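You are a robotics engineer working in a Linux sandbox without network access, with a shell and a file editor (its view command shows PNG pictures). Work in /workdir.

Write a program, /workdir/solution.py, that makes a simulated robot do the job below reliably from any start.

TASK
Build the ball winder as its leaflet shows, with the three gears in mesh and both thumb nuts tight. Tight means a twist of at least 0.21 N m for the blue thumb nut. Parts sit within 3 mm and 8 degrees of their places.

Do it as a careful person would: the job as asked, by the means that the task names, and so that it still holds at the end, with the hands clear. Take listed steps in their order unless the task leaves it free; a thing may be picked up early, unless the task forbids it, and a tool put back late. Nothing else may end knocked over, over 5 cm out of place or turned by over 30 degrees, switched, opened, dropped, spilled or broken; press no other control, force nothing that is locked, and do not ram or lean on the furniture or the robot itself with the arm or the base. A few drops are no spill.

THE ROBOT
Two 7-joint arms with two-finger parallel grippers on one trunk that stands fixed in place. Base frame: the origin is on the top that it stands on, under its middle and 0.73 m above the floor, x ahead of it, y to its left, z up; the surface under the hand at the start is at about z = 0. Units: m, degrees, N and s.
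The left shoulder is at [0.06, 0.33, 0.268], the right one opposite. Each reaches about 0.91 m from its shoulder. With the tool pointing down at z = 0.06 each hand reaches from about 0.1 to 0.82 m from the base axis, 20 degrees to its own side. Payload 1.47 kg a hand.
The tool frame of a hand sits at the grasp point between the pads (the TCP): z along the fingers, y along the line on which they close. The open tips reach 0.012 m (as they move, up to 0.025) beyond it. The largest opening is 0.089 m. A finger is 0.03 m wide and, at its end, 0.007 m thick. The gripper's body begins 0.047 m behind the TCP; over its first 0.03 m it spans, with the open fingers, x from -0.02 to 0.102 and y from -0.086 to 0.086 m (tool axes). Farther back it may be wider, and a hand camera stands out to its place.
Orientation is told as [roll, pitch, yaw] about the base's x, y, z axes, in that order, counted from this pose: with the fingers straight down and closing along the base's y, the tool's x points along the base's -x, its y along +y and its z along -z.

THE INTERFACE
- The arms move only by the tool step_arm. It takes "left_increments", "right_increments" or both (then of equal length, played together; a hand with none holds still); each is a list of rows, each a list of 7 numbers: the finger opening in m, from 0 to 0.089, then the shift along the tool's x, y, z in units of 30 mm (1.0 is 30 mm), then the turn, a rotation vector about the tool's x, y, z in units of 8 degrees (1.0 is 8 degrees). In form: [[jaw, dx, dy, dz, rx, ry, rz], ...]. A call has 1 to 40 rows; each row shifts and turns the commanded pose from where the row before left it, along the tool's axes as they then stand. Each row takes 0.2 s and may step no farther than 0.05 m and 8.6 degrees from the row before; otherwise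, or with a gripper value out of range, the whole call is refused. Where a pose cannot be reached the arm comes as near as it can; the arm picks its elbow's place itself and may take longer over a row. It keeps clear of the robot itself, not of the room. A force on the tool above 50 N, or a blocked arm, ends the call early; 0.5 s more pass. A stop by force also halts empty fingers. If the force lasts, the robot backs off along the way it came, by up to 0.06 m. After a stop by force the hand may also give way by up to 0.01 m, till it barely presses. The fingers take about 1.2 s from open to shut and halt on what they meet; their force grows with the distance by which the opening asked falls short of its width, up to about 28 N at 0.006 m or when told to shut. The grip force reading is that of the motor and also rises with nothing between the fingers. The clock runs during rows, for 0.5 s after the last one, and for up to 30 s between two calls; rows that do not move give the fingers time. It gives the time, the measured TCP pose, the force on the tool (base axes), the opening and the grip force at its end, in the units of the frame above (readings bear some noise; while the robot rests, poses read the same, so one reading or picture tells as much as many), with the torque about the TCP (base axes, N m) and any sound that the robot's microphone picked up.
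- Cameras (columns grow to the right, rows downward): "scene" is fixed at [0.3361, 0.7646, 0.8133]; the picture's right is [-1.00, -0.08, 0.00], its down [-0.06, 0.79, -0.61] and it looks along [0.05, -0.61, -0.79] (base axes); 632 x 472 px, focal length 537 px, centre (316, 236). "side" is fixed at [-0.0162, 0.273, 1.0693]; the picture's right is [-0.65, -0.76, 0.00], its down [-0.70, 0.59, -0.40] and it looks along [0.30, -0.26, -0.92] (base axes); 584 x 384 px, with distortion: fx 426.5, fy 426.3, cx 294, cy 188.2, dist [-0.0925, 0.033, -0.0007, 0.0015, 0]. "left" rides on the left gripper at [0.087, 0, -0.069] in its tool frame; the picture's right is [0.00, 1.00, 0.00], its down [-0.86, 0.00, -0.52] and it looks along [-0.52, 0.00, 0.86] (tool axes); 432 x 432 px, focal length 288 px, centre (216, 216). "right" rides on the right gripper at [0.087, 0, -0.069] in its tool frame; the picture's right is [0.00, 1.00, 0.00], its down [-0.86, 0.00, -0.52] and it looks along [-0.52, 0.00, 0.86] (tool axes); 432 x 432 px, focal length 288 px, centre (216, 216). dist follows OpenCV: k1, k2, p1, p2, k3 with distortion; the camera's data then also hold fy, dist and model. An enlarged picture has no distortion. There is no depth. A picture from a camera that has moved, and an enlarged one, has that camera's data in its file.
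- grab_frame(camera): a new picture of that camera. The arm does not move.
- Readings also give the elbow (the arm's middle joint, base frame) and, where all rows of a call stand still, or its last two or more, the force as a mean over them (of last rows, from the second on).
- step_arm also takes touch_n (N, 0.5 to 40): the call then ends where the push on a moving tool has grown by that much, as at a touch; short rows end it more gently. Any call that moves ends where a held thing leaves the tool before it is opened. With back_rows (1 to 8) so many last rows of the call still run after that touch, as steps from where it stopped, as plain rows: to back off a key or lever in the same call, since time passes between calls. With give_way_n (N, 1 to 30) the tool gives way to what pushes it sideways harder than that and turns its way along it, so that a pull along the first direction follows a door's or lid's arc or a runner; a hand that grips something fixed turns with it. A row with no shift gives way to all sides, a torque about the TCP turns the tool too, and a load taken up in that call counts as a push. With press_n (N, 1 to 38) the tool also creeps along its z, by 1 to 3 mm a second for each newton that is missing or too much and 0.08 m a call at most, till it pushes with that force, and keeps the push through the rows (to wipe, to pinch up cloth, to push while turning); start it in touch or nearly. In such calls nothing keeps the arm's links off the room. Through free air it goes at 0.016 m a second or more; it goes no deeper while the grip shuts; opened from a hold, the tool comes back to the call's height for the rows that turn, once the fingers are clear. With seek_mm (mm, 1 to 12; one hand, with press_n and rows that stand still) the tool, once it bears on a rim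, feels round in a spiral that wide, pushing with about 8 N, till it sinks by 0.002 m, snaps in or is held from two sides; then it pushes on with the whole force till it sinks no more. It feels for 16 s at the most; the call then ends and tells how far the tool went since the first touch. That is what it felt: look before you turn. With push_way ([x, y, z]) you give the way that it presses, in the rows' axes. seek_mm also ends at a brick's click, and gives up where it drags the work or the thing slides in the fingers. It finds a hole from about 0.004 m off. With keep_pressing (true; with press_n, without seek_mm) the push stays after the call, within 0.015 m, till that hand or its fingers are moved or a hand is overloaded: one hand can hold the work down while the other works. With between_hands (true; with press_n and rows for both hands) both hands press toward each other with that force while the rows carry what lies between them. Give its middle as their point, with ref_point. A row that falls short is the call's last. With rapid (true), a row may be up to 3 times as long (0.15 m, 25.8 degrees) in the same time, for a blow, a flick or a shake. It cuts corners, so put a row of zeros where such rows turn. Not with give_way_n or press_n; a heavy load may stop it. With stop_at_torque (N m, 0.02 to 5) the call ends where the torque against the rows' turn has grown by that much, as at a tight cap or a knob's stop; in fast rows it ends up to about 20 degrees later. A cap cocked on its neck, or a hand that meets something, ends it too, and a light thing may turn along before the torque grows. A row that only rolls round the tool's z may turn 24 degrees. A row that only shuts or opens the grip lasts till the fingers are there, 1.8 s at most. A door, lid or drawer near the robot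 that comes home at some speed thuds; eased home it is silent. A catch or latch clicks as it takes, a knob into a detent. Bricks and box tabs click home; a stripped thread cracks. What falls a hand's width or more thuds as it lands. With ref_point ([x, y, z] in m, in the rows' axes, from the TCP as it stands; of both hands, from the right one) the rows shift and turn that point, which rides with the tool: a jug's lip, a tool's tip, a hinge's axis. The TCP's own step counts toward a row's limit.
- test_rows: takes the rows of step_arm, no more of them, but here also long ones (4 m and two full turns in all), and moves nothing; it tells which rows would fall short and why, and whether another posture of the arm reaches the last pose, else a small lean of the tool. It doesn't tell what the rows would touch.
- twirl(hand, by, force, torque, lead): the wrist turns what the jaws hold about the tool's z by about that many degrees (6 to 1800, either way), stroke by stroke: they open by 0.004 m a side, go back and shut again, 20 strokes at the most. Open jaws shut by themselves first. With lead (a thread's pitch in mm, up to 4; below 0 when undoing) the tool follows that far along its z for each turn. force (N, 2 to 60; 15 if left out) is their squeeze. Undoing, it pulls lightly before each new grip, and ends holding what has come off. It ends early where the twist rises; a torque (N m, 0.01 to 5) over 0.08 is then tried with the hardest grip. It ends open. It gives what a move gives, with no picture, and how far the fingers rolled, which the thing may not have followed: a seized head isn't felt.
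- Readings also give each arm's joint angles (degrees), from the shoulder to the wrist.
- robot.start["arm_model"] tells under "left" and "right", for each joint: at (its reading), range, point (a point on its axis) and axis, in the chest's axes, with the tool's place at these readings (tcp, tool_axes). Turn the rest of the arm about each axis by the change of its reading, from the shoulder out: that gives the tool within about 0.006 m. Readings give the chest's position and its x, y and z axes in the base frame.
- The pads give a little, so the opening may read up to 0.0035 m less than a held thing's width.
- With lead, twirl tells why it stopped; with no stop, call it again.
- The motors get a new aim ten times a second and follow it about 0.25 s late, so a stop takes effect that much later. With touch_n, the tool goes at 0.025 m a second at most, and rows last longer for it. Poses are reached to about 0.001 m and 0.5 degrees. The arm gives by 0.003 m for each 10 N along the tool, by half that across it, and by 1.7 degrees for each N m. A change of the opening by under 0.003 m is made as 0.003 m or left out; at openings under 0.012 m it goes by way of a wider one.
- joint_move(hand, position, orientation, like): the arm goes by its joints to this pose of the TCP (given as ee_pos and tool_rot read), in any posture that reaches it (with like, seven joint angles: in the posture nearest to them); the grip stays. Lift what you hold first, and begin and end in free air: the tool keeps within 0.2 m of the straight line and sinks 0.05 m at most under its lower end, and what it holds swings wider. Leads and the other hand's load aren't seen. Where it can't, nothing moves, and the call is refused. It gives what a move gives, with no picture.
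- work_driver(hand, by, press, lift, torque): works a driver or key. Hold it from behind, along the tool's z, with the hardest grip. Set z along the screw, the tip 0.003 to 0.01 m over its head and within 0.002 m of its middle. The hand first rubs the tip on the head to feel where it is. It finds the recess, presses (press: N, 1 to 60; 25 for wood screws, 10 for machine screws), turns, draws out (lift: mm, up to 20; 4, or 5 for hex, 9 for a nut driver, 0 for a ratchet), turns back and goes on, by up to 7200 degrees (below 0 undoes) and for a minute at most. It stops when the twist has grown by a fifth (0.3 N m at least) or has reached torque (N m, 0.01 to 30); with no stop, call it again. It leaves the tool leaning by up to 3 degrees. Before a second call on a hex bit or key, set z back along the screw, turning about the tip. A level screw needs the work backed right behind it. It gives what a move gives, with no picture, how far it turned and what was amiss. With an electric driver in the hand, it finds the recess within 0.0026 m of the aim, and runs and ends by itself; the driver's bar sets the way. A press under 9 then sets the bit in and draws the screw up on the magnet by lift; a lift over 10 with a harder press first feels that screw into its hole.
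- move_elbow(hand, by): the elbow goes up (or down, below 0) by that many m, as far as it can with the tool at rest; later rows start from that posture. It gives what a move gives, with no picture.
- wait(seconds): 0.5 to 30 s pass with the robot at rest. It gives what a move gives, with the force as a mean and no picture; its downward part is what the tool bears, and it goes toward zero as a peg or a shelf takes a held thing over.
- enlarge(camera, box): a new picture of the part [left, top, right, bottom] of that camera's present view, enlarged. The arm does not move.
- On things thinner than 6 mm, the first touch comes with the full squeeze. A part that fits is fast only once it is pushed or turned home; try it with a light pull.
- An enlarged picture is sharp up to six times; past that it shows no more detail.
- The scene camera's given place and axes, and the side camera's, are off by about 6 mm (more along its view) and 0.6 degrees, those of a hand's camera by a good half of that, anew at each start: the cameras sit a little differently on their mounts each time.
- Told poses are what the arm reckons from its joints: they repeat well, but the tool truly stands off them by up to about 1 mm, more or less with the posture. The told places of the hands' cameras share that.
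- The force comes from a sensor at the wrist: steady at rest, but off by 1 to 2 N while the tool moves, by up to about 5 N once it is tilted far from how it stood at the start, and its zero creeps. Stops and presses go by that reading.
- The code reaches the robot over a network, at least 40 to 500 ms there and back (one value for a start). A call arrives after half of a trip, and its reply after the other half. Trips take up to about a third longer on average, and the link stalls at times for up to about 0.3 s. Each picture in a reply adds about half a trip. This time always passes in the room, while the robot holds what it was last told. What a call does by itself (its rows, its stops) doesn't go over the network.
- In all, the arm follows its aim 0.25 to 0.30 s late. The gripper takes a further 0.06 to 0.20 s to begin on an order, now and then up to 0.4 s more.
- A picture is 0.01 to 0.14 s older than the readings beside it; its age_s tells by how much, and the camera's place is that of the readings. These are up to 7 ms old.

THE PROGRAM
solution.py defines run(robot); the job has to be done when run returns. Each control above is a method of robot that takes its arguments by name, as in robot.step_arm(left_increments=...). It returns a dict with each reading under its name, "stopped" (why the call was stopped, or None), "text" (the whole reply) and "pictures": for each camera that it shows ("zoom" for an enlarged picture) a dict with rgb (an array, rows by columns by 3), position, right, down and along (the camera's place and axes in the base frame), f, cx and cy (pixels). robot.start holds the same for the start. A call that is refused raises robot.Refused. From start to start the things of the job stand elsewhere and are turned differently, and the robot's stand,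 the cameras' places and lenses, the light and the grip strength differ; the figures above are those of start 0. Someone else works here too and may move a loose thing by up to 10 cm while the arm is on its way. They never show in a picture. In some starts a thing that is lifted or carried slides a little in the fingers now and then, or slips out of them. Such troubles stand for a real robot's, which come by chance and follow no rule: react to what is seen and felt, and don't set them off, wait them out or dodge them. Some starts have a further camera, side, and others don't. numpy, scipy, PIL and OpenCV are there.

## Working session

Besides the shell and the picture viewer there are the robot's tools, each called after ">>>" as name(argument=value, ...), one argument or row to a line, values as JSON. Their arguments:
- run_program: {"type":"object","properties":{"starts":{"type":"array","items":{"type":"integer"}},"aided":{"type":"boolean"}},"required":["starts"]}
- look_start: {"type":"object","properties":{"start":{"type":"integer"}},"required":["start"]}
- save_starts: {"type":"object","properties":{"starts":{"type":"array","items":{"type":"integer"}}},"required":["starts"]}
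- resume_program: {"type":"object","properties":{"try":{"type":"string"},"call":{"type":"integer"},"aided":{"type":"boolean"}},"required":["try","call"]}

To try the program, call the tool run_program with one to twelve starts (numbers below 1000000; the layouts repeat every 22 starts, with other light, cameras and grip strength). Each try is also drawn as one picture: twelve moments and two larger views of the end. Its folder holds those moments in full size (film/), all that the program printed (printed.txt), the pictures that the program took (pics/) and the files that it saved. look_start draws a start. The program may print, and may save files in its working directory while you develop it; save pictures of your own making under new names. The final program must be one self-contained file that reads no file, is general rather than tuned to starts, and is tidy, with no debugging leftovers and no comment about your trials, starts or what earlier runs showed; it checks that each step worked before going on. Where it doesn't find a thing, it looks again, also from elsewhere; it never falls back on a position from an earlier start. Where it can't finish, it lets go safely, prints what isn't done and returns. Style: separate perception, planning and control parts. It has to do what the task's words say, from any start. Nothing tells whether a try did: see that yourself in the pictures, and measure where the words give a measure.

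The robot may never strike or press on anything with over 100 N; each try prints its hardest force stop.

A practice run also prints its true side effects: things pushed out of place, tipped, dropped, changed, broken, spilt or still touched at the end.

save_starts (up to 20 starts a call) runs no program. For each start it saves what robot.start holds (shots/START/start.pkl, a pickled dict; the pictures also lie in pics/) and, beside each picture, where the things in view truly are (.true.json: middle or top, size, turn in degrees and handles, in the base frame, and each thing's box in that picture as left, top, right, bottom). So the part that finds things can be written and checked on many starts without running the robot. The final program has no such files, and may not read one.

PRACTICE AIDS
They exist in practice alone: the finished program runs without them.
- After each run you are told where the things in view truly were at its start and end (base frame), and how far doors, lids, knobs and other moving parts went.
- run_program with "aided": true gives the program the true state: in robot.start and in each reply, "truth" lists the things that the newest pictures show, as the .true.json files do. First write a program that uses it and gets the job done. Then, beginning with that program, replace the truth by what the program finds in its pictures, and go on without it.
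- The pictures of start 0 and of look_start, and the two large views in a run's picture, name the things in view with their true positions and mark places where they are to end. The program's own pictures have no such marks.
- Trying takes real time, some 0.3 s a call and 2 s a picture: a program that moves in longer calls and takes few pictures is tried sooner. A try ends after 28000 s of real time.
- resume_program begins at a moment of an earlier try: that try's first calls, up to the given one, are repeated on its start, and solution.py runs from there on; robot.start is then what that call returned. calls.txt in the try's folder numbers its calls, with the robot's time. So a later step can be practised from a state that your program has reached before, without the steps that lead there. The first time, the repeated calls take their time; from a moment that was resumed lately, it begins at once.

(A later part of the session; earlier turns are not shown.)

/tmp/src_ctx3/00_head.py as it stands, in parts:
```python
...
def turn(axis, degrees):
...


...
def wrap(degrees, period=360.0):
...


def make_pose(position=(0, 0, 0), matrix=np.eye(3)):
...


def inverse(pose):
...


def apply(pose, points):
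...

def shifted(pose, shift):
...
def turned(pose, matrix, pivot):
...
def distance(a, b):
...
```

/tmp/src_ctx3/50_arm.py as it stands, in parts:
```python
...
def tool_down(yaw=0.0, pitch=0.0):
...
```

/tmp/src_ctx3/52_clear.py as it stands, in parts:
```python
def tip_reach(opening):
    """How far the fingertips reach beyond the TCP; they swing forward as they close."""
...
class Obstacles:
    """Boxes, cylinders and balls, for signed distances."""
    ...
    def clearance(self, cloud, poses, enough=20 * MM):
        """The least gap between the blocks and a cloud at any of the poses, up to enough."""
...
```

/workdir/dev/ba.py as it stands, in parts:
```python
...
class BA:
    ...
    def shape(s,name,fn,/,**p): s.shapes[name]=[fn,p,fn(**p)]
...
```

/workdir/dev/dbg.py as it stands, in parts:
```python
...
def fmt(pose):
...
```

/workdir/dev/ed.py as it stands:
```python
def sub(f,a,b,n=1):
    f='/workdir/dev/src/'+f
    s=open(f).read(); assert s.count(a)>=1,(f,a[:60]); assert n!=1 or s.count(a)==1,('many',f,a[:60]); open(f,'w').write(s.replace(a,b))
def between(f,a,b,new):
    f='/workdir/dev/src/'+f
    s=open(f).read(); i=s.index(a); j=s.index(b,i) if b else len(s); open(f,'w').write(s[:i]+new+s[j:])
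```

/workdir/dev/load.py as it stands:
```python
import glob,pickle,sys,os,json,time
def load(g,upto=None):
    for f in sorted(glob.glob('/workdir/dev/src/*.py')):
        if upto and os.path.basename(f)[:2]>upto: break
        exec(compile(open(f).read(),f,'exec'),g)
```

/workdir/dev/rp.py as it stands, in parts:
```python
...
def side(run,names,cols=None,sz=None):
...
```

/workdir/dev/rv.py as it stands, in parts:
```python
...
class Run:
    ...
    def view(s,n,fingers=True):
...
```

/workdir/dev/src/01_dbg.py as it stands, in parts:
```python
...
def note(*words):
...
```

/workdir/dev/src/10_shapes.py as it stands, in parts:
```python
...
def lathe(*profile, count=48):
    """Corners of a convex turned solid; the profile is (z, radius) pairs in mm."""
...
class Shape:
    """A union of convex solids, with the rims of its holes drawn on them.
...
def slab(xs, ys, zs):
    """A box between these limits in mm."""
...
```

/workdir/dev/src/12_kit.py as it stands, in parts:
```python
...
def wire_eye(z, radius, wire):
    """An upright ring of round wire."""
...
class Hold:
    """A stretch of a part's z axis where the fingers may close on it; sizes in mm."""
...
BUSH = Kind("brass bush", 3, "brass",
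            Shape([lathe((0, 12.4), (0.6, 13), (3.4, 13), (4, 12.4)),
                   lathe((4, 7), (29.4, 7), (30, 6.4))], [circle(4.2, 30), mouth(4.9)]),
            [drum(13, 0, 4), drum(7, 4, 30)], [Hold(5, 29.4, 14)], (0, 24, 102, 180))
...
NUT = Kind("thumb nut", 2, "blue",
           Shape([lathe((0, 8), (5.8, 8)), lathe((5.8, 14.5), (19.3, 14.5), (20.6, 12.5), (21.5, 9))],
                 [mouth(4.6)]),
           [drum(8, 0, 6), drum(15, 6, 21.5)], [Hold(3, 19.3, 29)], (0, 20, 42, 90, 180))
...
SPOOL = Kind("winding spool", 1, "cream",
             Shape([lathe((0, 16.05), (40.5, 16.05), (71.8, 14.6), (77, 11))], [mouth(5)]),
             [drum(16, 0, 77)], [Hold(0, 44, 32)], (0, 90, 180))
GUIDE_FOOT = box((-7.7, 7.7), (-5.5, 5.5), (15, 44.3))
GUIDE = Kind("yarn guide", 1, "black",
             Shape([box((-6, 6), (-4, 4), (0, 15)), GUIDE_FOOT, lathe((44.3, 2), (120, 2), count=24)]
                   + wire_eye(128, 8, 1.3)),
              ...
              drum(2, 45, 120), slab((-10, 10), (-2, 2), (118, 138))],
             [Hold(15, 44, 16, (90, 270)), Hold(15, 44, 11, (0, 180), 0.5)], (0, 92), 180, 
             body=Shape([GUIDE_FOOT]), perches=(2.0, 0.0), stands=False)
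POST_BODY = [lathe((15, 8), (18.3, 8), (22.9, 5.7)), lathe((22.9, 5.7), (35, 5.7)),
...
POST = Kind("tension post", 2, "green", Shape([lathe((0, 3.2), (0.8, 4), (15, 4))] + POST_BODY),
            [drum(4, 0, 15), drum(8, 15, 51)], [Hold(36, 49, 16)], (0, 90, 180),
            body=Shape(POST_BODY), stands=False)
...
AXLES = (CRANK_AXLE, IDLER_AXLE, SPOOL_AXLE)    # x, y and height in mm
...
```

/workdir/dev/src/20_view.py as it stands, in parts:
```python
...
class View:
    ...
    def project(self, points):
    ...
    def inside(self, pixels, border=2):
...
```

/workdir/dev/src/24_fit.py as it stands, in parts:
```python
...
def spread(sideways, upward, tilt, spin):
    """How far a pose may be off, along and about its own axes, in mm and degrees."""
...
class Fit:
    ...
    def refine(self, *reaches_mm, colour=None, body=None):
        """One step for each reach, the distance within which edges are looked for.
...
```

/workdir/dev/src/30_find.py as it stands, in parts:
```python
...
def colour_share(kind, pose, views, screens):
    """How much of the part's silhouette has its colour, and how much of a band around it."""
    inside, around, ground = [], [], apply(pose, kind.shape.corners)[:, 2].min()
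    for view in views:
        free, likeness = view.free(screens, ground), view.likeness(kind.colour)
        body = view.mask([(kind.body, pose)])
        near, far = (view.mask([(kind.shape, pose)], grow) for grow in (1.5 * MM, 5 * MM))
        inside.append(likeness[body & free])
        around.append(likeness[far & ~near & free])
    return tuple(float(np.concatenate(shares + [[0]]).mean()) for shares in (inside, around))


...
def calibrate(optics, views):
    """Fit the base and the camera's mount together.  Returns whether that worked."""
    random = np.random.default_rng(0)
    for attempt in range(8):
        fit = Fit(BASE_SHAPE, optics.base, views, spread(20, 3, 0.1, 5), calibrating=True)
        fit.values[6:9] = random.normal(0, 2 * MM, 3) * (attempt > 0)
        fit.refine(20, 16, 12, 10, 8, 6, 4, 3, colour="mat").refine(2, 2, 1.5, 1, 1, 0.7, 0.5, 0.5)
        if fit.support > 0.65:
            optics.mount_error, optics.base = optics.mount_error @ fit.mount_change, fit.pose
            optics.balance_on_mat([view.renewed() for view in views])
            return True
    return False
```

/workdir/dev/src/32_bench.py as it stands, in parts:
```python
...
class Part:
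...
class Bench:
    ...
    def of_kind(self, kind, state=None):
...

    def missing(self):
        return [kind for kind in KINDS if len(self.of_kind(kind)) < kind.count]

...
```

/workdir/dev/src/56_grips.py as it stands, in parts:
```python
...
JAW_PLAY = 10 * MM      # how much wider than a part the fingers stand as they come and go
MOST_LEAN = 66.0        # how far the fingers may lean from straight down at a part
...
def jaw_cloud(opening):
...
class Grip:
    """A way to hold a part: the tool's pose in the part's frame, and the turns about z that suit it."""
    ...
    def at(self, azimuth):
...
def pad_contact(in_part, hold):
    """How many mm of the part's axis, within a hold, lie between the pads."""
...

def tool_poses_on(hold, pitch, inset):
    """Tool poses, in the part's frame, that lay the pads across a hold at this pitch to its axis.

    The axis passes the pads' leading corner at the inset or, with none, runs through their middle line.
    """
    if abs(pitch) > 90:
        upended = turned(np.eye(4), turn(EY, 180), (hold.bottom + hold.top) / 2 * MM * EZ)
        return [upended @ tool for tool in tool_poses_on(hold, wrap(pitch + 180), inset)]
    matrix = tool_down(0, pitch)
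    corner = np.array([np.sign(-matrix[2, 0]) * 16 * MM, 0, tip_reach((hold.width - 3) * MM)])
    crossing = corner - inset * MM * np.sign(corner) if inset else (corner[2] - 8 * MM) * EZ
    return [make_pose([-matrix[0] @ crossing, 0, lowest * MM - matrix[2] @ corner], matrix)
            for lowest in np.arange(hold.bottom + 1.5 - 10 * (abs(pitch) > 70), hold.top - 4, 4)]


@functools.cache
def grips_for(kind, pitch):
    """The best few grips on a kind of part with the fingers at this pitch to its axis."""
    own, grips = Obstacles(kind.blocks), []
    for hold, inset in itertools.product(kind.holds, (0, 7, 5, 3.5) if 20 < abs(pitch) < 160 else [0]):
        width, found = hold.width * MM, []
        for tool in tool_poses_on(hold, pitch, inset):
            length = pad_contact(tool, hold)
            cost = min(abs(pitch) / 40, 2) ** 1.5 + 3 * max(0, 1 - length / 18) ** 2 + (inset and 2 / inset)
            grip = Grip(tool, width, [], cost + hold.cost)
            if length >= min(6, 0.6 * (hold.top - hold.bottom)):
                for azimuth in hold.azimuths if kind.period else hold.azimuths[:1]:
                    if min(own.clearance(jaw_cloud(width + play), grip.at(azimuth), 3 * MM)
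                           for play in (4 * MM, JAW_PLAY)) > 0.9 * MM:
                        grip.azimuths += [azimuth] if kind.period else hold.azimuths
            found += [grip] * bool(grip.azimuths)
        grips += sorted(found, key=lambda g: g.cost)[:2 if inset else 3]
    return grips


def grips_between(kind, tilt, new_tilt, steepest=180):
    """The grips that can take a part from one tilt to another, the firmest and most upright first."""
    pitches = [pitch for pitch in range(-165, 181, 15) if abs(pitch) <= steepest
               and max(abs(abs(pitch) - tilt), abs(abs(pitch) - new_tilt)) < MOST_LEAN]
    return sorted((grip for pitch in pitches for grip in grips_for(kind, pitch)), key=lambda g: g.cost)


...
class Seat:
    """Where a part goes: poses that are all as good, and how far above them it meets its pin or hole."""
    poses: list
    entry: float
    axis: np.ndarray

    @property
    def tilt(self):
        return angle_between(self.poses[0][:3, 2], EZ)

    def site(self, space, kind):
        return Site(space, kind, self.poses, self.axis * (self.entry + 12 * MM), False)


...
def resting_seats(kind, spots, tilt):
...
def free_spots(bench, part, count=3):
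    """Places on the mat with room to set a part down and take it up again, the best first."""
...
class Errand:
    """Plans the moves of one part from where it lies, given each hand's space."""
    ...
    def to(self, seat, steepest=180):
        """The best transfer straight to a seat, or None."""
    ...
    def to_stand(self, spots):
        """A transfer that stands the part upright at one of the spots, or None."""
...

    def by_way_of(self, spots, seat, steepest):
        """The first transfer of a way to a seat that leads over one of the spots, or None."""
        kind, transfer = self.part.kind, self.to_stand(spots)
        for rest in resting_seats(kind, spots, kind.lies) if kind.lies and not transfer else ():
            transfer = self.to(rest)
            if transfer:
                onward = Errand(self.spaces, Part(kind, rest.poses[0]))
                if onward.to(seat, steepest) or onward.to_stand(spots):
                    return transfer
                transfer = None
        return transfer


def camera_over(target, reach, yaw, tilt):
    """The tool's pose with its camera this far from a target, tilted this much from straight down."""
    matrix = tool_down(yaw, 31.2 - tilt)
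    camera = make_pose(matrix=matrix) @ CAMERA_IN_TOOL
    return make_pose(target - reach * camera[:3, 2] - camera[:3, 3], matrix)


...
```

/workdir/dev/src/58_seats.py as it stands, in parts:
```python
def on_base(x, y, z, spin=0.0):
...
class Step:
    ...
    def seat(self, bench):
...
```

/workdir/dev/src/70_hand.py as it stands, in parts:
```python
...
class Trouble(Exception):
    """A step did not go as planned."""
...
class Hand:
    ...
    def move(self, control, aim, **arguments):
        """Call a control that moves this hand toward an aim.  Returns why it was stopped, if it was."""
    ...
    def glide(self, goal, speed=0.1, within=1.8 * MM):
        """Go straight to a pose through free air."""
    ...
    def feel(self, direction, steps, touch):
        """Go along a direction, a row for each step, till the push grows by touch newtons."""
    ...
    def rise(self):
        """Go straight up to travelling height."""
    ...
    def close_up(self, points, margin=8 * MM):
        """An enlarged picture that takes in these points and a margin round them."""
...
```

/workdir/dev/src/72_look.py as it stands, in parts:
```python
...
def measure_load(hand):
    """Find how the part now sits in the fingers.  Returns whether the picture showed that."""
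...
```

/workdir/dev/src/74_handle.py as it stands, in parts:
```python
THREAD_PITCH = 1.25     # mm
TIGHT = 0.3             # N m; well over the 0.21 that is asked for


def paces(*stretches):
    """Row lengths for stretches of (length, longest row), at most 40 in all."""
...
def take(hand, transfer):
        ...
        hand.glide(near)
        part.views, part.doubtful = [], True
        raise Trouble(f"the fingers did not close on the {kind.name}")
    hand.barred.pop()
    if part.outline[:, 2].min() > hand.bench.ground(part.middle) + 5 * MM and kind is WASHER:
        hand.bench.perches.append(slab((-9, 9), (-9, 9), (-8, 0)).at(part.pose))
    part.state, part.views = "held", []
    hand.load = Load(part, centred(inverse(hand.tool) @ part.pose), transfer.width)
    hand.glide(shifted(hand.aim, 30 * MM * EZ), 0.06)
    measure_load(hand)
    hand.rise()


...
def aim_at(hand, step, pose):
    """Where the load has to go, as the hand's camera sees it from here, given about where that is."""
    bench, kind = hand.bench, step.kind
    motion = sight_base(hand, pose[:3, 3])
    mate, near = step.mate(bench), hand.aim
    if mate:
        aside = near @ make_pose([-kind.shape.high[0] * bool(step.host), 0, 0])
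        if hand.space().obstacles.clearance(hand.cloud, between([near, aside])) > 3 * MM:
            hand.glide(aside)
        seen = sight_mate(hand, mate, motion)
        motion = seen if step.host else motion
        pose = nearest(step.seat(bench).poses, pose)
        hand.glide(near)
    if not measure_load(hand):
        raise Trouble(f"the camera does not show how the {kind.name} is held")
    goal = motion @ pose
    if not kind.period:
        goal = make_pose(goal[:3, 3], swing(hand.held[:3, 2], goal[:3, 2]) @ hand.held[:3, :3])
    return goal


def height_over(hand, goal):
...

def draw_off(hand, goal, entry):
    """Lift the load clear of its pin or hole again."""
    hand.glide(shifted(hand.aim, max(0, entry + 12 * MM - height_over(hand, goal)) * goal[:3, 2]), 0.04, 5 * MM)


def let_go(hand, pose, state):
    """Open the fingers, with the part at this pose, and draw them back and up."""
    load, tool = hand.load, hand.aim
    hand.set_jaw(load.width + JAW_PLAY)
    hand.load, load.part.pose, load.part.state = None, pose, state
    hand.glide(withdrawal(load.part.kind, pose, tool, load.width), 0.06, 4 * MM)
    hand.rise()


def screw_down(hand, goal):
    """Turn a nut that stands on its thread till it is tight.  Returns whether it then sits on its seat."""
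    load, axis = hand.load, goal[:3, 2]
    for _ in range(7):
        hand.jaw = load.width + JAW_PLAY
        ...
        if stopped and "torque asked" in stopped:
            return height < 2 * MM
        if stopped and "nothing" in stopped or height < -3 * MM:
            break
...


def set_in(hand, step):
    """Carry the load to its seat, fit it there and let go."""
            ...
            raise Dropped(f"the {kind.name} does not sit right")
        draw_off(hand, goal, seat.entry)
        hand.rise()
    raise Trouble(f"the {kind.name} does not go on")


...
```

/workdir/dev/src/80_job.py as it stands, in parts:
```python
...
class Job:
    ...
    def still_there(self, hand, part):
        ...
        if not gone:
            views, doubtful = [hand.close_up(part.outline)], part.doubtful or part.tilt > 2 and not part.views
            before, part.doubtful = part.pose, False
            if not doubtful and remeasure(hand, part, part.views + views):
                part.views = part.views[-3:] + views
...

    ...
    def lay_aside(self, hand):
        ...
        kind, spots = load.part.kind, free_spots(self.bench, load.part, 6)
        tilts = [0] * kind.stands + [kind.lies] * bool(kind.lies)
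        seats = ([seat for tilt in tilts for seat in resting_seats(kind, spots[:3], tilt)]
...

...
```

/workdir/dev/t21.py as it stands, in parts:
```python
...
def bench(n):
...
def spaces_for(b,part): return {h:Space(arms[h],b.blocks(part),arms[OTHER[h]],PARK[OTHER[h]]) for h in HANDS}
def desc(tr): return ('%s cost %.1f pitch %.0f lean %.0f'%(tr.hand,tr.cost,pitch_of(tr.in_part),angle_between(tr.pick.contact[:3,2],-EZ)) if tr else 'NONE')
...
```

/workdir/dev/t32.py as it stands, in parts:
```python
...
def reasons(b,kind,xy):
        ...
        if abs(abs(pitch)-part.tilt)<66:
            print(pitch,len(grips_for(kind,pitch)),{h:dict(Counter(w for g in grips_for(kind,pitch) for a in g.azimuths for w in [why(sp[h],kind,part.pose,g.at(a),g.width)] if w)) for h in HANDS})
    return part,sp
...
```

```bash
cd /workdir/dev; cat > e1.py <<'EOF'
from ed import *
sub('74_handle.py','''TIGHT = 0.3             # N m; well over the 0.21 that is asked for
''','''TIGHT = 0.3             # N m; well over the 0.21 that is asked for
STUCK = 7.0             # N; far more than any one part weighs
''')
sub('74_handle.py','''    hand.glide(shifted(hand.aim, 30 * MM * EZ), 0.06)
    measure_load(hand)
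    hand.rise()
''','''    if kind is NUT and hand.bench.over_axle(part.middle):
        unscrew(hand)
    lift(hand, EZ, 30 * MM)
    measure_load(hand)
    hand.rise()


def lift(hand, direction, height):
    """Draw the load away from where it stands, or let go of it if it holds fast there."""
    if height > MM and hand.feel(direction, paces((height, 5 * MM)), STUCK):
        part = hand.load.part
        note('LIFT stopped', hand.force, hand.rig.readings['stopped'])  #DBG
        part.doubtful = True
        let_go(hand, hand.held, "loose")
        raise Trouble(f"the {part.kind.name} holds fast")
''')
between('74_handle.py','def draw_off','def let_go','')
sub('74_handle.py','''        draw_off(hand, goal, seat.entry)
''','''        lift(hand, seat.axis, seat.entry + 12 * MM - height_over(hand, goal))
''')
sub('74_handle.py','''    """Turn a nut that stands on its thread till it is tight.  Returns whether it then sits on its seat."""''','''    """Turn a nut that stands on its thread till it is tight.  Returns whether it got so."""''')
sub('74_handle.py','''            return height < 2 * MM
''','''            return True
''')
sub('74_handle.py','''def set_in(hand, step):''','''def unscrew(hand):
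    """Undo the nut between the fingers till it has come off its thread."""
    load = hand.load
    for _ in range(5):
        hand.jaw = load.width + JAW_PLAY
        stopped = hand.move("twirl", None, hand=hand.name, by=-900, lead=-THREAD_PITCH, torque=3 * TIGHT)
        note('untwirl', fmt(hand.held), stopped)  #DBG
        if stopped and "come off" in stopped:
            hand.jaw = SHUT
            return
    load.part.doubtful = True
    let_go(hand, hand.held, "loose")
    raise Trouble("the thumb nut does not come off")


def set_in(hand, step):''')
sub('32_bench.py','''    def missing(self):''','''    def over_axle(self, point):
        local = apply(inverse(self.base), point)
        return any(distance(local[:2], np.array(axle[:2]) * MM) < 6 * MM for axle in AXLES)

    def missing(self):''')
# --- still_there
sub('80_job.py','''            views, doubtful = [hand.close_up(part.outline)], part.doubtful or part.tilt > 2 and not part.views
            before, part.doubtful = part.pose, False
            if not doubtful and remeasure''','''            views = [hand.close_up(part.outline)] if wide.inside(wide.project(part.outline)).all() else []
            doubtful = part.doubtful or part.tilt > 2 and not part.views
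            before, part.doubtful = part.pose, False
            if not doubtful and not views:
                return True
            if not doubtful and remeasure''')
# --- measuring the load where the camera is free
sub('74_handle.py','''    if not measure_load(hand):
        raise Trouble(f"the camera does not show how the {kind.name} is held")
''','''    if not measure_load(hand):
        hand.rise()
        if not measure_load(hand):
            raise Trouble(f"the camera does not show how the {kind.name} is held")
        hand.glide(near)
''')
sub('30_find.py','''inside, around, ground = [], [], apply(pose, kind.shape.corners)[:, 2].min()''','''inside, around, ground = [], [], apply(pose, kind.body.corners)[:, 2].min()''')
sub('12_kit.py','box((-7.7, 7.7), (-5.5, 5.5), (15, 44.3))','box((-7.9, 7.9), (-5.9, 5.9), (15, 44.8))')
sub('12_kit.py','lathe((44.3, 2), (120, 2), count=24)','lathe((44.8, 2), (120, 2), count=24)')
sub('12_kit.py','Hold(15, 44, 11, (0, 180), 0.5)], (0, 92), 180, \n','Hold(15, 44, 12, (0, 180), 0.5)], (0, 92), 180,\n')
EOF
python3 e1.py && python3 build.py; grep -n "seated yarn\|in hand yarn\|remeasure yarn\|study yarn" ../runs/022_start*/notes.txt | cut -c1-260; ls ../runs/022_start0/ | grep -i "o09\|o088"
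```

```text
../runs/022_start0/notes.txt:288:#883 remeasure yarn guide 1 score 0.61 0.61 support 0.63 0.62 (335.05 -339.70 11.36) tilt 0.10@-116 yaw 89.2 -> (334.55 -339.74 11.57) tilt 0.00@10 yaw 89.8 OK
../runs/022_start0/notes.txt:289:#886 remeasure yarn guide 2 score 0.56 0.53 support 0.63 0.68 (334.55 -339.74 11.57) tilt 0.00@10 yaw 89.8 -> (334.45 -339.44 11.78) tilt 0.01@180 yaw 90.0 OK
../runs/022_start0/notes.txt:291:#892 in hand yarn guide support 0.72 (-0.09 -0.21 -1.00) tilt 0.57@177 yaw -0.3
../runs/022_start0/notes.txt:293:#902 in hand yarn guide support 0.73 (0.35 -0.07 -0.57) tilt 0.74@-179 yaw -0.2
../runs/022_start0/notes.txt:296:#906 in hand yarn guide support 0.71 (0.13 -0.10 0.05) tilt 0.27@171 yaw -0.1
../runs/022_start0/notes.txt:298:#911 seated yarn guide 1 score 0.00 support 0.77 (-0.12 -0.01 2.58) tilt 0.08@54 yaw -0.4
../runs/022_start0/notes.txt:299:#917 seated yarn guide 2 score 0.00 support 0.74 (-0.22 0.18 1.01) tilt 0.13@33 yaw -0.5
../runs/022_start0/notes.txt:300:#923 seated yarn guide 3 score 0.68 support 0.75 (-0.32 0.03 0.71) tilt 0.14@26 yaw -0.4
../runs/022_start17/notes.txt:282:#822 remeasure yarn guide 1 score 0.61 0.61 support 0.66 0.66 (335.03 -439.86 11.32) tilt 0.05@48 yaw 89.8 -> (335.04 -439.49 11.56) tilt 0.00@-129 yaw 89.4 OK
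../runs/022_start17/notes.txt:283:#825 remeasure yarn guide 2 score 0.63 0.63 support 0.76 0.82 (335.04 -439.49 11.56) tilt 0.00@-129 yaw 89.4 -> (335.71 -439.47 12.34) tilt 0.26@-152 yaw 89.8 OK
../runs/022_start17/notes.txt:285:#831 in hand yarn guide support 0.79 (-0.22 0.24 -0.29) tilt 0.28@-125 yaw -0.2
../runs/022_start17/notes.txt:288:#844 in hand yarn guide support 0.75 (0.38 -0.20 -0.43) tilt 0.27@89 yaw 0.2
../runs/022_start17/notes.txt:294:#850 in hand yarn guide support 0.73 (1.10 -0.11 0.20) tilt 1.27@174 yaw -0.0
../runs/022_start17/notes.txt:296:#855 seated yarn guide 1 score 0.00 support 0.77 (0.38 -0.37 3.30) tilt 0.10@-131 yaw -1.0
../runs/022_start17/notes.txt:297:#861 seated yarn guide 2 score 0.00 support 0.78 (0.27 -0.63 1.19) tilt 0.16@-150 yaw -1.0
../runs/022_start17/notes.txt:298:#867 seated yarn guide 3 score 0.74 support 0.80 (0.33 -0.68 0.79) tilt 0.10@-167 yaw -1.0
o0883_loose.jpg
o0886_loose.jpg
o0901_sight.jpg
o0902_held.jpg
o0906_held.jpg
o0911_seated.jpg
o0917_seated.jpg
o0923_seated.jpg
```

```bash
cd /workdir/dev; cat rp.py | head -40; python3 -c "
from rp import *
side('022_start0',['o0883','o0886','o0902','o0911','o0917','o0923'],3,480)"
```

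```text
import pickle,glob,cv2
def replies(run):
    out=[]
    with open(glob.glob(f'/workdir/runs/*{run}/replies.pkl')[-1],'rb') as f:
        while True:
            try: out.append(pickle.load(f))
            except EOFError: break
    return out
def calls(run): return [r for r in replies(run) if r[0]!='refused']
def side(run,names,cols=None,sz=None):
    import numpy as np
    d=glob.glob(f'/workdir/runs/*{run}')[-1]
    ims=[cv2.imread(f) for n in names for f in sorted(glob.glob(f'{d}/{n}*.jpg'))]
    if sz: ims=[cv2.resize(i,(sz,sz),interpolation=cv2.INTER_AREA) for i in ims]
    cols=cols or len(ims)
    while len(ims)%cols: ims.append(ims[0]*0)
    cv2.imwrite('/workdir/v/a.png',np.vstack([np.hstack(ims[i:i+cols]) for i in range(0,len(ims),cols)]))
```

View /workdir/v/a.png

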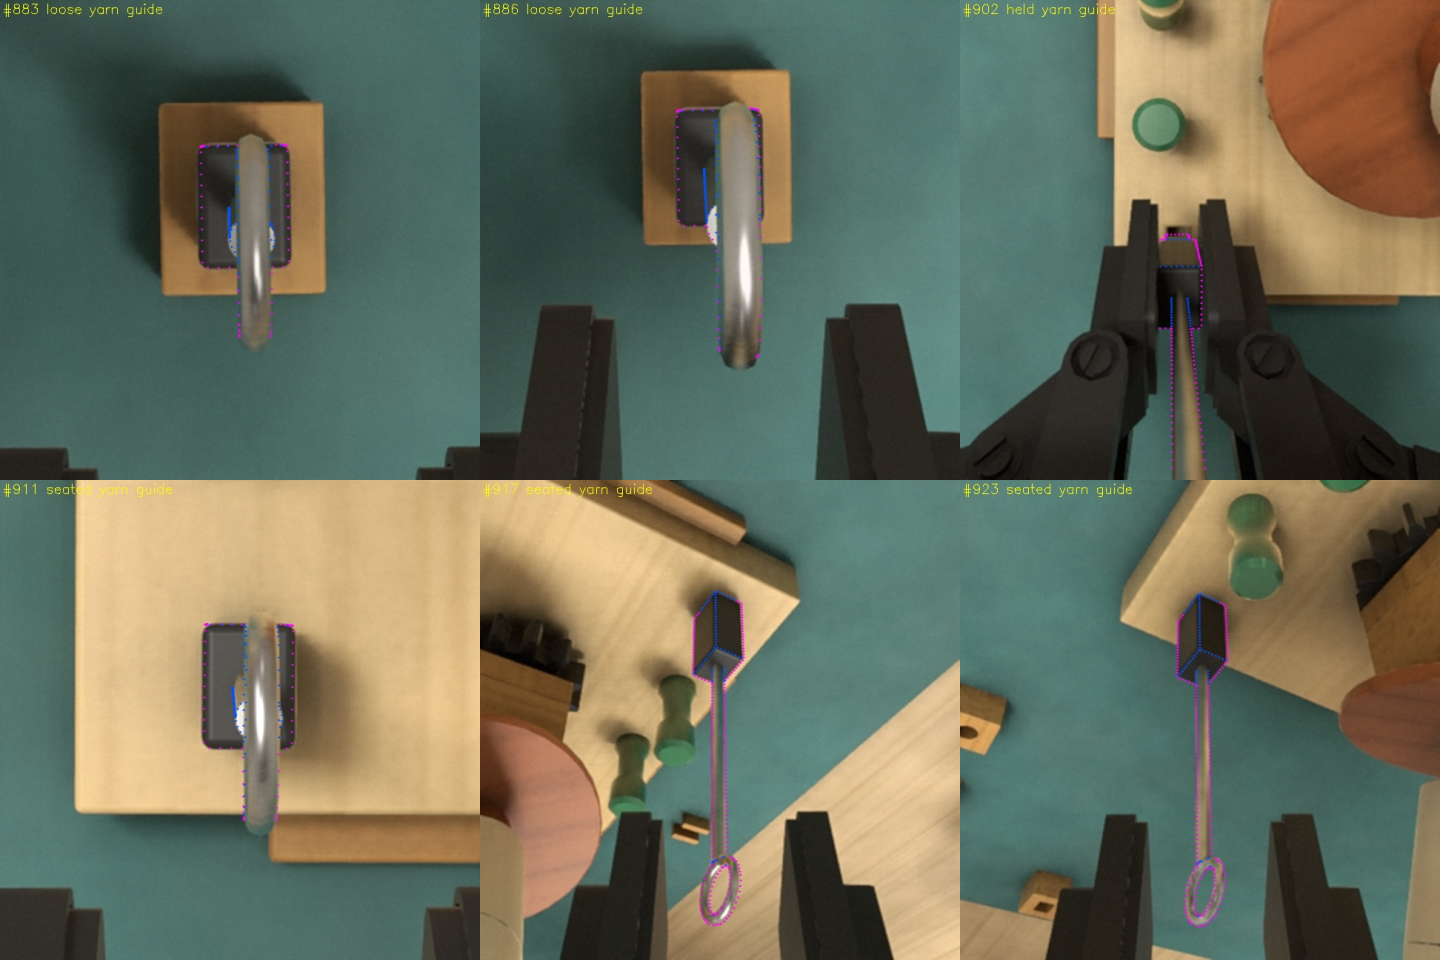

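```bash
cd /workdir/dev; cat rv.py; cat > t33.py <<'EOF'
from load import *; load(globals()); exec(open('dbg.py').read())
import rv
R=rv.Run('022_start0')
views=[R.view(n) for n in (911,917,923)]
b=pickle.load(open('/workdir/runs/022_start0/optics.pkl','rb'))['right'][2]
pose=b@on_base(*GUIDE_HOLE,-15,90)
for z,r,w in ((128,8,1.3),(128,8,1.6),(128,8,2),(128,8.4,1.6),(129,8,1.6),(128.5,7.5,2),(128,8.3,1.8)):
    sh=Shape([box((-6, 6), (-4, 4), (0, 15)), GUIDE_FOOT, lathe((44.8, 2), (120, 2), count=24)]+wire_eye(z,r,w))
    out=[]
    for vs in (views,views[:1]):
        f=Fit(sh,pose,vs,spread(1,1,1.5,5),[(BASE_SHAPE,b)]).refine(1.5,1,1,0.7,0.5,0.5)
        out+=['%.3f'%f.support,fmt(inverse(pose)@f.pose)]
    print(z,r,w,*out)
EOF
python3 t33.py
```

```text
# rebuild the Views of a run from replies.pkl
from load import *; load(globals()); exec(open('/workdir/dev/dbg.py').read())
import rp,re
np.set_printoptions(precision=2,suppress=True,linewidth=170)
def parse(s):
    m=re.search(r'\(([-\d.]+) ([-\d.]+) ([-\d.]+)\) tilt ([-\d.]+)@([-\d.]+) yaw ([-\d.]+)',s);x,y,z,t,h,yaw=map(float,m.groups())
    R=swing(EZ,turn(EZ,h)@turn(EY,t)@EZ) if t>1e-6 else np.eye(3)
    best=min(np.arange(-180,180,0.05),key=lambda a:abs(wrap(heading(R@[np.cos(np.radians(a)),np.sin(np.radians(a)),0])-yaw)))
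    return make_pose(np.array([x,y,z])*MM,R@turn(EZ,best))
class Run:
    def __init__(s,run):
        s.dir=glob.glob(f'/workdir/runs/*{run}')[-1]; s.calls=rp.calls(run); s.notes=open(s.dir+'/notes.txt').read().splitlines()
        s.optics={}
        if os.path.exists(s.dir+'/optics.pkl'):
            for h,(m,g,b) in pickle.load(open(s.dir+'/optics.pkl','rb')).items(): s.optics[h]=Optics(m,g,b)
        else:
          for l in s.notes:
            if ' calibrated ' in l:
                h=l.split()[2];a,b=re.findall(r'\([^)]*\) tilt \S+ yaw \S+',l);s.optics[h]=Optics(parse(b),np.ones(3),parse(a))
    def reading(s,n):
        while 'left_ee_pos' not in s.calls[n][2]: n-=1
        return s.calls[n][2]
    def view(s,n,fingers=True):
        c,a,r=s.calls[n];h=a['camera'];p=r['pictures']['zoom' if c=='enlarge' else h];p=dict(p,rgb=cv2.imdecode(p['rgb'],1))
        v=View(p,s.optics[h])
        return View(p,s.optics[h],[(finger_shape(int(s.reading(n)[h+'_opening']/MM)),v.tool)] if fingers else [])
    def pics(s,a,b): return [n for n in range(a,b+1) if s.calls[n][0] in('enlarge','grab_frame')]
128 8 1.3 0.681 (0.29 -0.00 0.07) tilt 0.19@-146 yaw -0.33 0.789 (0.08 0.06 -0.59) tilt 0.15@-129 yaw -0.49
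128 8 1.6 0.611 (0.48 -0.01 -0.55) tilt 0.44@-158 yaw 0.69 0.615 (0.02 0.09 -1.78) tilt 0.18@-110 yaw 0.37
128 8 2 0.522 (0.51 -0.31 -0.91) tilt 0.35@155 yaw 0.53 0.534 (-1.07 -0.27 -1.62) tilt 1.21@11 yaw -0.23
128 8.4 1.6 0.602 (0.44 -0.00 -0.73) tilt 0.37@-156 yaw 0.92 0.600 (0.01 0.06 -1.87) tilt 0.16@-113 yaw 0.34
129 8 1.6 0.634 (0.43 0.02 -1.11) tilt 0.33@-155 yaw 0.76 0.621 (0.06 0.05 -1.89) tilt 0.18@-133 yaw 0.32
128.5 7.5 2 0.562 (0.36 -0.25 -0.75) tilt 0.20@145 yaw 0.96 0.576 (-0.93 -0.27 -1.63) tilt 1.05@13 yaw -0.24
128 8.3 1.8 0.542 (0.25 -0.29 -0.79) tilt 0.17@104 yaw -0.01 0.550 (-1.04 -0.20 -1.21) tilt 1.19@8 yaw -0.08
```

```bash
cd /workdir/dev; cat > t34.py <<'EOF'
from t21 import *
for n in (109,112,113,115,119,120,121,123,126,129,130,131):
    b=bench(n);print('==',n,n%22,'base',fmt(b.base))
    for p in b.parts:
        if p.tilt>3 or p.pose[0,3]<0.19: print('   ',p.kind.name,fmt(p.pose),'middle',mm(p.middle))
EOF
python3 t34.py; python3 t31.py 2>&1 | cut -c1-220
```

```text
== 109 21 base (344.87 -10.24 29.09) tilt 0.10@-165 yaw -0.09
    idler gear (473.53 424.63 7.14) tilt 14.18@91 yaw 2.88 middle [473.48 427.72 19.36]
    thumb nut (152.24 -356.91 13.72) tilt 88.20@3 yaw 1.27 middle [162.98 -356.43 14.06]
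    brass bush (167.43 -0.24 12.24) tilt 100.53@178 yaw 0.12 middle [152.69 0.21 9.49]
    tension post (178.85 -309.34 -0.04) tilt 0.03@93 yaw 0.00 middle [178.85 -309.33 25.46]
    tension post (171.76 -217.32 0.02) tilt 0.13@27 yaw -0.00 middle [171.81 -217.29 25.52]
== 112 2 base (344.78 39.34 29.12) tilt 0.01@178 yaw 0.03
    tension post (176.60 -68.24 9.27) tilt 90.96@177 yaw -1.50 middle [151.14 -66.90 8.84]
== 113 3 base (294.11 -10.51 29.47) tilt 0.06@91 yaw -0.15
    spool disc (198.02 -451.92 8.24) tilt 10.40@-91 yaw -0.03 middle [197.99 -453.69 17.88]
    washer (174.24 19.40 17.47) tilt 0.03@-14 yaw 0.00 middle [174.24 19.40 18.97]
    washer (174.10 79.28 17.44) tilt 0.08@-15 yaw 0.00 middle [174.11 79.28 18.94]
    thumb nut (166.14 197.65 9.15) tilt 0.04@-23 yaw 0.00 middle [166.15 197.64 19.90]
    thumb nut (131.92 26.51 7.38) tilt 43.21@179 yaw -179.99 middle [124.56 26.58 15.21]
== 115 5 base (295.67 89.75 29.06) tilt 0.01@-173 yaw -0.10
    spool gear (254.49 531.74 7.18) tilt 13.58@88 yaw 7.26 middle [254.59 535.04 20.84]
    washer (175.37 119.84 17.38) tilt 0.02@8 yaw -0.00 middle [175.37 119.84 18.88]
    washer (175.21 180.28 17.52) tilt 0.02@-47 yaw 0.00 middle [175.21 180.28 19.02]
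    thumb nut (121.13 201.28 0.10) tilt 0.04@-170 yaw -0.00 middle [121.12 201.28 10.85]
    brass bush (179.32 507.17 9.39) tilt 0.05@60 yaw -0.00 middle [179.33 507.18 24.39]
    tension post (180.90 -181.28 9.35) tilt 0.04@159 yaw 0.00 middle [180.88 -181.28 34.85]
== 119 9 base (295.30 89.60 29.02) tilt 0.03@138 yaw -0.05
    spool disc (184.30 -330.22 9.23) tilt 0.19@-113 yaw -0.00 middle [184.29 -330.25 19.03]
    spool gear (184.25 490.98 8.81) tilt 0.29@-121 yaw 24.72 middle [184.21 490.92 22.86]
    washer (174.65 180.09 17.36) tilt 0.02@60 yaw -0.00 middle [174.65 180.09 18.86]
    washer (174.89 119.75 17.40) tilt 0.02@100 yaw 0.00 middle [174.89 119.75 18.90]
    brass bush (174.68 230.47 9.57) tilt 0.07@-25 yaw 0.00 middle [174.70 230.46 24.57]
    winding spool (139.78 -186.54 26.49) tilt 91.88@-177 yaw 1.33 middle [101.34 -188.33 25.23]
    tension post (153.36 -54.12 9.29) tilt 0.02@45 yaw -0.00 middle [153.37 -54.11 34.79]
== 120 10 base (344.52 -58.96 29.34) tilt 0.05@175 yaw -0.04
    brass bush (178.21 273.48 5.04) tilt 24.44@180 yaw 0.00 middle [172.00 273.49 18.70]
    brass bush (428.23 385.17 12.71) tilt 99.78@93 yaw -90.33 middle [427.46 399.93 10.17]
== 121 11 base (345.04 40.54 28.60) tilt 0.14@171 yaw -0.08
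    brass bush (164.84 271.74 12.06) tilt 100.79@167 yaw -18.28 middle [150.46 274.97 9.25]
== 123 13 base (343.59 39.83 29.13) tilt 0.06@11 yaw -0.09
    idler gear (487.41 471.89 7.96) tilt 15.27@90 yaw 16.50 middle [487.41 475.20 20.11]
    winding spool (152.77 68.49 14.82) tilt 89.12@176 yaw 178.15 middle [114.35 70.98 15.42]
== 126 16 base (344.84 -59.24 28.91) tilt 0.07@-142 yaw -0.20
    spool gear (357.12 373.64 7.82) tilt 17.87@91 yaw 25.43 middle [357.05 377.95 21.19]
    brass bush (211.67 380.38 4.10) tilt 22.38@89 yaw -0.09 middle [211.73 386.09 17.97]
    brass bush (171.45 249.54 0.11) tilt 0.08@-1 yaw 0.00 middle [171.47 249.54 15.11]
== 129 19 base (344.83 40.23 29.06) tilt 0.05@-166 yaw 0.04
    brass bush (466.87 489.16 12.42) tilt 100.01@98 yaw -90.74 middle [464.81 503.79 9.81]
== 130 20 base (344.56 89.57 29.18) tilt 0.09@-178 yaw 0.02
    brass bush (462.02 525.51 5.64) tilt 26.08@93 yaw 0.48 middle [461.73 532.10 19.11]
    winding spool (413.81 -363.36 13.91) tilt 87.05@-94 yaw -92.22 middle [410.84 -401.69 15.89]
== 131 21 base (344.65 -9.65 29.14) tilt 0.03@-176 yaw -0.04
    idler gear (473.32 425.74 7.20) tilt 13.87@91 yaw 3.00 middle [473.29 428.76 19.43]
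    thumb nut (175.64 -356.22 13.54) tilt 86.25@177 yaw 169.38 middle [164.93 -355.62 14.25]
    brass bush (166.69 0.40 11.95) tilt 101.06@179 yaw 0.06 middle [151.97 0.74 9.07]
    tension post (179.16 -308.80 -0.00) tilt 0.07@121 yaw 0.00 middle [179.15 -308.77 25.50]
    tension post (171.70 -216.84 0.06) tilt 0.12@36 yaw -0.00 middle [171.75 -216.81 25.56]
== 120 brass bush (428.23 385.17 12.71) tilt 99.78@93 yaw -90.33
-165 0 {'left': {}, 'right': {}}
-150 0 {'left': {}, 'right': {}}
-135 0 {'left': {}, 'right': {}}
-120 0 {'left': {}, 'right': {}}
-105 0 {'left': {}, 'right': {}}
-90 9 {'left': {'hit1': 79, 'OK': 2}, 'right': {'hit1': 79, 'posture': 2}}
-75 9 {'left': {'hit1': 81}, 'right': {'hit1': 81}}
-60 9 {'left': {'hit1': 63}, 'right': {'hit1': 63}}
-45 9 {'left': {'hit1': 45}, 'right': {'hit1': 45}}
45 9 {'left': {'hit1': 45}, 'right': {'hit1': 45}}
60 9 {'left': {'hit1': 63}, 'right': {'hit1': 63}}
75 9 {'left': {'hit1': 81}, 'right': {'hit1': 81}}
90 9 {'left': {'hit1': 79, 'OK': 2}, 'right': {'hit1': 79, 'posture': 2}}
105 0 {'left': {}, 'right': {}}
120 0 {'left': {}, 'right': {}}
135 0 {'left': {}, 'right': {}}
150 0 {'left': {}, 'right': {}}
165 0 {'left': {}, 'right': {}}
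== 109 brass bush (167.43 -0.24 12.24) tilt 100.53@178 yaw 0.12
-165 0 {'left': {}, 'right': {}}
-150 0 {'left': {}, 'right': {}}
-135 0 {'left': {}, 'right': {}}
-120 0 {'left': {}, 'right': {}}
-105 0 {'left': {}, 'right': {}}
-90 9 {'left': {'hit48': 29, 'hit1': 52}, 'right': {'hit48': 29, 'hit1': 52}}
-75 9 {'left': {'hit48': 45, 'hit1': 36}, 'right': {'hit48': 45, 'hit1': 36}}
-60 9 {'left': {'hit48': 63}, 'right': {'hit48': 63}}
-45 9 {'left': {'hit48': 45}, 'right': {'hit48': 45}}
45 9 {'left': {'hit48': 45}, 'right': {'hit48': 45}}
60 9 {'left': {'hit48': 63}, 'right': {'hit48': 63}}
75 9 {'left': {'hit1': 18, 'hit48': 63}, 'right': {'hit1': 18, 'hit48': 63}}
90 9 {'left': {'hit1': 36, 'hit48': 45}, 'right': {'hit1': 36, 'hit48': 45}}
105 0 {'left': {}, 'right': {}}
120 0 {'left': {}, 'right': {}}
135 0 {'left': {}, 'right': {}}
150 0 {'left': {}, 'right': {}}
165 0 {'left': {}, 'right': {}}
== 109 thumb nut (152.24 -356.91 13.72) tilt 88.20@3 yaw 1.27
-150 7 {'left': {'hit79': 21}, 'right': {'hit81': 21}}
-135 7 {'left': {'hit79': 49}, 'right': {'hit81': 49}}
-120 8 {'left': {'hit79': 64, 'hit1': 8}, 'right': {'hit81': 64, 'hit1': 8}}
-105 9 {'left': {'hit79': 67, 'hit1': 14}, 'right': {'hit81': 67, 'hit1': 14}}
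-90 9 {'left': {'hit79': 63, 'hit1': 18}, 'right': {'hit81': 63, 'hit1': 18}}
-75 9 {'left': {'hit79': 45, 'hit1': 31, 'hit0': 5}, 'right': {'hit81': 45, 'hit1': 31, 'hit0': 5}}
-60 8 {'left': {'hit0': 25, 'hit1': 42, 'hit39': 5}, 'right': {'hit0': 25, 'hit1': 42, 'hit39': 5}}
-45 7 {'left': {'hit47': 1, 'hit1': 31, 'hit0': 17}, 'right': {'hit47': 1, 'hit1': 31, 'hit0': 17}}
-30 7 {'left': {'hit46': 1, 'hit1': 19, 'hit0': 14, 'hit42': 1}, 'right': {'hit46': 1, 'hit1': 19, 'hit0': 14, 'hit42': 1}}
30 7 {'left': {'hit1': 35}, 'right': {'hit1': 35}}
45 7 {'left': {'hit0': 21, 'hit1': 28}, 'right': {'hit0': 21, 'hit1': 28}}
60 8 {'left': {'hit0': 25, 'hit1': 42, 'hit39': 5}, 'right': {'hit0': 25, 'hit1': 42, 'hit39': 5}}
75 9 {'left': {'hit1': 38, 'hit39': 35, 'hit0': 8}, 'right': {'hit1': 38, 'hit39': 35, 'hit0': 8}}
90 9 {'left': {'hit1': 34, 'hit79': 45, 'hit0': 2}, 'right': {'hit1': 34, 'hit81': 45, 'hit0': 2}}
105 9 {'left': {'hit79': 63, 'hit1': 18}, 'right': {'hit81': 63, 'hit1': 18}}
120 8 {'left': {'hit79': 64, 'hit1': 8}, 'right': {'hit81': 64, 'hit1': 8}}
135 7 {'left': {'hit79': 49}, 'right': {'hit81': 49}}
150 7 {'left': {'hit79': 21}, 'right': {'hit81': 21}}
== 113 thumb nut (131.92 26.51 7.38) tilt 43.21@179 yaw -179.99
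-105 9 {'left': {'hit1': 27}, 'right': {'hit1': 27}}
-90 9 {'left': {'hit0': 38, 'hit1': 12, 'hit5': 13}, 'right': {'hit0': 38, 'hit1': 12, 'hit5': 13}}
-75 9 {'left': {'hit13': 20, 'hit5': 34, 'hit0': 24, 'OK': 1, 'hit1': 2}, 'right': {'hit13': 20, 'hit5': 34, 'hit0': 24, 'OK': 1, 'hit1': 2}}
-60 8 {'left': {'OK': 38, 'hit1': 17, 'hit0': 8, 'hit48': 24, 'posture': 1}, 'right': {'OK': 38, 'hit1': 17, 'hit0': 8, 'hit48': 24, 'posture': 1}}
-45 7 {'left': {'hit48': 86, 'hit1': 5}, 'right': {'hit48': 86, 'hit1': 5}}
-30 7 {'left': {'hit48': 119}, 'right': {'hit48': 119}}
-15 2 {'left': {'hit48': 48}, 'right': {'hit48': 48}}
0 3 {'left': {'hit48': 72}, 'right': {'hit48': 72}}
15 2 {'left': {'hit48': 48}, 'right': {'hit48': 48}}
30 7 {'left': {'hit48': 119}, 'right': {'hit48': 119}}
45 7 {'left': {'hit48': 91}, 'right': {'hit48': 91}}
60 8 {'left': {'hit48': 87, 'hit1': 1}, 'right': {'hit48': 87, 'hit1': 1}}
75 9 {'left': {'hit48': 19, 'hit1': 39, 'hit0': 20, 'OK': 3}, 'right': {'hit48': 19, 'hit1': 39, 'hit0': 20, 'OK': 3}}
90 9 {'left': {'hit1': 50, 'hit0': 12, 'OK': 1}, 'right': {'hit1': 50, 'hit0': 12, 'OK': 1}}
105 9 {'left': {'hit5': 22, 'hit1': 4, 'hit0': 1}, 'right': {'hit5': 22, 'hit1': 4, 'hit0': 1}}
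```

```bash
cd /workdir/dev; cat > e2.py <<'EOF'
from ed import *
between('56_grips.py','def tool_poses_on','def grips_between','''def tool_poses_on(hold, pitch, inset):
    """Tool poses, in the part's frame, that lay the pads across a hold at this pitch to its axis.

    With no inset the axis runs through the pads' middle line.  Otherwise it passes that far inside
    their leading corner, for a low part, or (below zero) their other corner, for one that lies.
    """
    if abs(pitch) > 90:
        upended = turned(np.eye(4), turn(EY, 180), (hold.bottom + hold.top) / 2 * MM * EZ)
        return [upended @ tool for tool in tool_poses_on(hold, wrap(pitch + 180), inset)]
    matrix = tool_down(0, pitch)
    leading = np.array([np.sign(-matrix[2, 0]) * 16 * MM, 0, tip_reach((hold.width - 3) * MM)])
    corner = leading * [np.sign(inset), 1, 1]
    crossing = corner - abs(inset or 8) * MM * np.sign(corner)
    overhang = 20 if abs(pitch) > 70 or inset < 0 else 0
    return [make_pose([-matrix[0] @ crossing, 0, lowest * MM - matrix[2] @ leading], matrix)
            for lowest in np.arange(hold.bottom + 1.5 - overhang, hold.top - 4, 2 if inset < 0 else 4)]


@functools.cache
def grips_for(kind, pitch, lying):
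    """The best few grips on a kind of part with the fingers at this pitch to its axis."""
    sole = slab((-500, 500), (-500, 500), (-100, kind.body.low[2] / MM))
    insets = [0] + [7, 5, 3.5] * (20 < abs(pitch) < 160) + [-6, -4.5, -3.5] * (lying and 20 < abs(pitch) < 160)
    grips = []
    for hold, inset in itertools.product(kind.holds, insets):
        own = Obstacles(kind.blocks + [sole] * (inset < 0 and abs(pitch) < MOST_LEAN))
        width, found = hold.width * MM, []
        for tool in tool_poses_on(hold, pitch, inset):
            length = pad_contact(tool, hold)
            cost = min(abs(pitch) / 40, 2) ** 1.5 + 3 * max(0, 1 - length / 18) ** 2 + abs(inset and 2 / inset)
            grip = Grip(tool, width, [], cost + hold.cost)
            if length >= min(6, 0.6 * (hold.top - hold.bottom)):
                for azimuth in hold.azimuths if kind.period else hold.azimuths[:1]:
                    if min(own.clearance(jaw_cloud(width + play), grip.at(azimuth), 3 * MM)
                           for play in (4 * MM, JAW_PLAY)) > 0.9 * MM:
                        grip.azimuths += [azimuth] if kind.period else hold.azimuths
            found += [grip] * bool(grip.azimuths)
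        grips += sorted(found, key=lambda g: g.cost)[:2 if inset else 3]
    return grips


''')
sub('56_grips.py','''    return sorted((grip for pitch in pitches for grip in grips_for(kind, pitch)), key=lambda g: g.cost)''',
'''    lying = max(tilt, new_tilt) > 60
    return sorted((grip for pitch in pitches for grip in grips_for(kind, pitch, lying)), key=lambda g: g.cost)''')
between('56_grips.py','    def by_way_of','def camera_over','''    def by_way_of(self, spots, seat, steepest):
        """The first transfer of a way to a seat that leads over one of the spots, or None."""
        kind, transfer = self.part.kind, self.to_stand(spots)
        tilts = sorted(kind.lies, key=lambda tilt: abs(tilt - self.part.tilt))
        for rest in (rest for tilt in tilts for rest in resting_seats(kind, spots, tilt)) if not transfer else ():
            transfer = self.to(rest)
            if transfer:
                onward = Errand(self.spaces, Part(kind, rest.poses[0]))
                if onward.to(seat, steepest) or onward.to_stand(spots):
                    return transfer
                transfer = None
        return transfer


''')
between('12_kit.py','    @property\n    def lies','SLANT =','''    @property
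    def lies(self):
        """The tilts at which it lies on its side."""
        return [tilt for tilt in self.rests if 35 < tilt < 110 and not self.teeth]


''')
sub('80_job.py','tilts = [0] * kind.stands + [kind.lies] * bool(kind.lies)','tilts = [0] * kind.stands + kind.lies')
EOF
python3 e2.py; sed -i 's/grips_for(kind,pitch)/grips_for(kind,pitch,part.tilt>60)/g' t31.py t32.py; cat par.sh
cat > t35.py <<'EOF'
from t31 import *
def solve(n,kind,xy,flip=False):
    b=bench(n);part=min(b.of_kind(kind),key=lambda p:distance(p.pose[:2,3]*1000,xy))
    steps=[st for st in STEPS if st.kind is kind]
    for st in STEPS:
        if st is steps[-1]: break
        p=[q for q in b.of_kind(st.kind,'loose') if q is not part][0];p.pose=st.seat(b).poses[0];p.state='fitted'
    st=steps[-1];steep=0 if kind is NUT else 180
    print('==',n,kind.name,fmt(part.pose))
    for i in range(4):
        t=time.time();e=Errand(spaces_for(b,part),part);tr=e.to(st.seat(b),steep)
        if tr: print('   direct',desc(tr),'%.0fs'%(time.time()-t));return
        tr=e.by_way_of(free_spots(b,part),st.seat(b),steep)
        print('   staged',desc(tr),fmt(tr.seat.poses[0]) if tr else '','%.0fs'%(time.time()-t),flush=True)
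        if not tr: return
        part.pose=tr.seat.poses[0]
CASES=[(120,BUSH,(428,385)),(129,BUSH,(466,489)),(109,BUSH,(167,0)),(121,BUSH,(165,271)),(112,POST,(176,-68)),(109,NUT,(152,-357)),(131,NUT,(175,-357)),(113,NUT,(132,26)),(119,SPOOL,(139,-186)),(123,SPOOL,(152,68)),(130,SPOOL,(413,-363))]
if __name__=='__main__':
    for i in map(int,sys.argv[1:]): solve(*CASES[i])
EOF
(timeout 550 python3 t35.py 0 2 4 6 8 10 > o1.txt 2>&1 & timeout 550 python3 t35.py 1 3 5 7 9 > o2.txt 2>&1; wait); cat o1.txt o2.txt
```

```text
export OMP_NUM_THREADS=1 OPENBLAS_NUM_THREADS=1
python3 $1 109 120 131 119 123 130 > /tmp/o1 2>&1 &
python3 $1 112 121 129 113 115 126 > /tmp/o2 2>&1; wait; cat /tmp/o1 /tmp/o2
== 120 brass bush (428.23 385.17 12.71) tilt 99.78@93 yaw -90.33
   direct left cost 4.5 pitch 45 lean 55 3s
== 109 brass bush (167.43 -0.24 12.24) tilt 100.53@178 yaw 0.12
   staged left cost 4.1 pitch 105 lean 4 (354.12 -260.64 22.72) tilt 102.00@45 yaw -135.00 11s
   direct right cost 5.0 pitch 45 lean 57 2s
== 112 tension post (176.60 -68.24 9.27) tilt 90.96@177 yaw -1.50
   staged left cost 4.5 pitch 90 lean 1 (339.43 -200.65 17.30) tilt 90.00@0 yaw 0.00 7s
   direct right cost 4.2 pitch 45 lean 45 1s
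== 131 thumb nut (175.64 -356.22 13.54) tilt 86.25@177 yaw 169.38
   staged NONE  216s
== 119 winding spool (139.78 -186.54 26.49) tilt 91.88@-177 yaw 1.33
   direct right cost 10.5 pitch 30 lean 63 14s
== 130 winding spool (413.81 -363.36 13.91) tilt 87.05@-94 yaw -92.22
   direct right cost 4.2 pitch 75 lean 12 2s
== 129 brass bush (466.87 489.16 12.42) tilt 100.01@98 yaw -90.74
   direct left cost 4.5 pitch 45 lean 55 2s
== 121 brass bush (164.84 271.74 12.06) tilt 100.79@167 yaw -18.28
   staged NONE  29s
== 109 thumb nut (152.24 -356.91 13.72) tilt 88.20@3 yaw 1.27
   staged NONE  102s
== 113 thumb nut (131.92 26.51 7.38) tilt 43.21@179 yaw -179.99
   staged right cost 2.6 pitch 60 lean 21 (347.48 209.34 14.69) tilt 42.00@0 yaw 0.00 14s
   direct left cost 1.8 pitch 0 lean 42 2s
== 123 winding spool (152.77 68.49 14.82) tilt 89.12@176 yaw 178.15
   direct right cost 5.0 pitch 90 lean 1 8s
```

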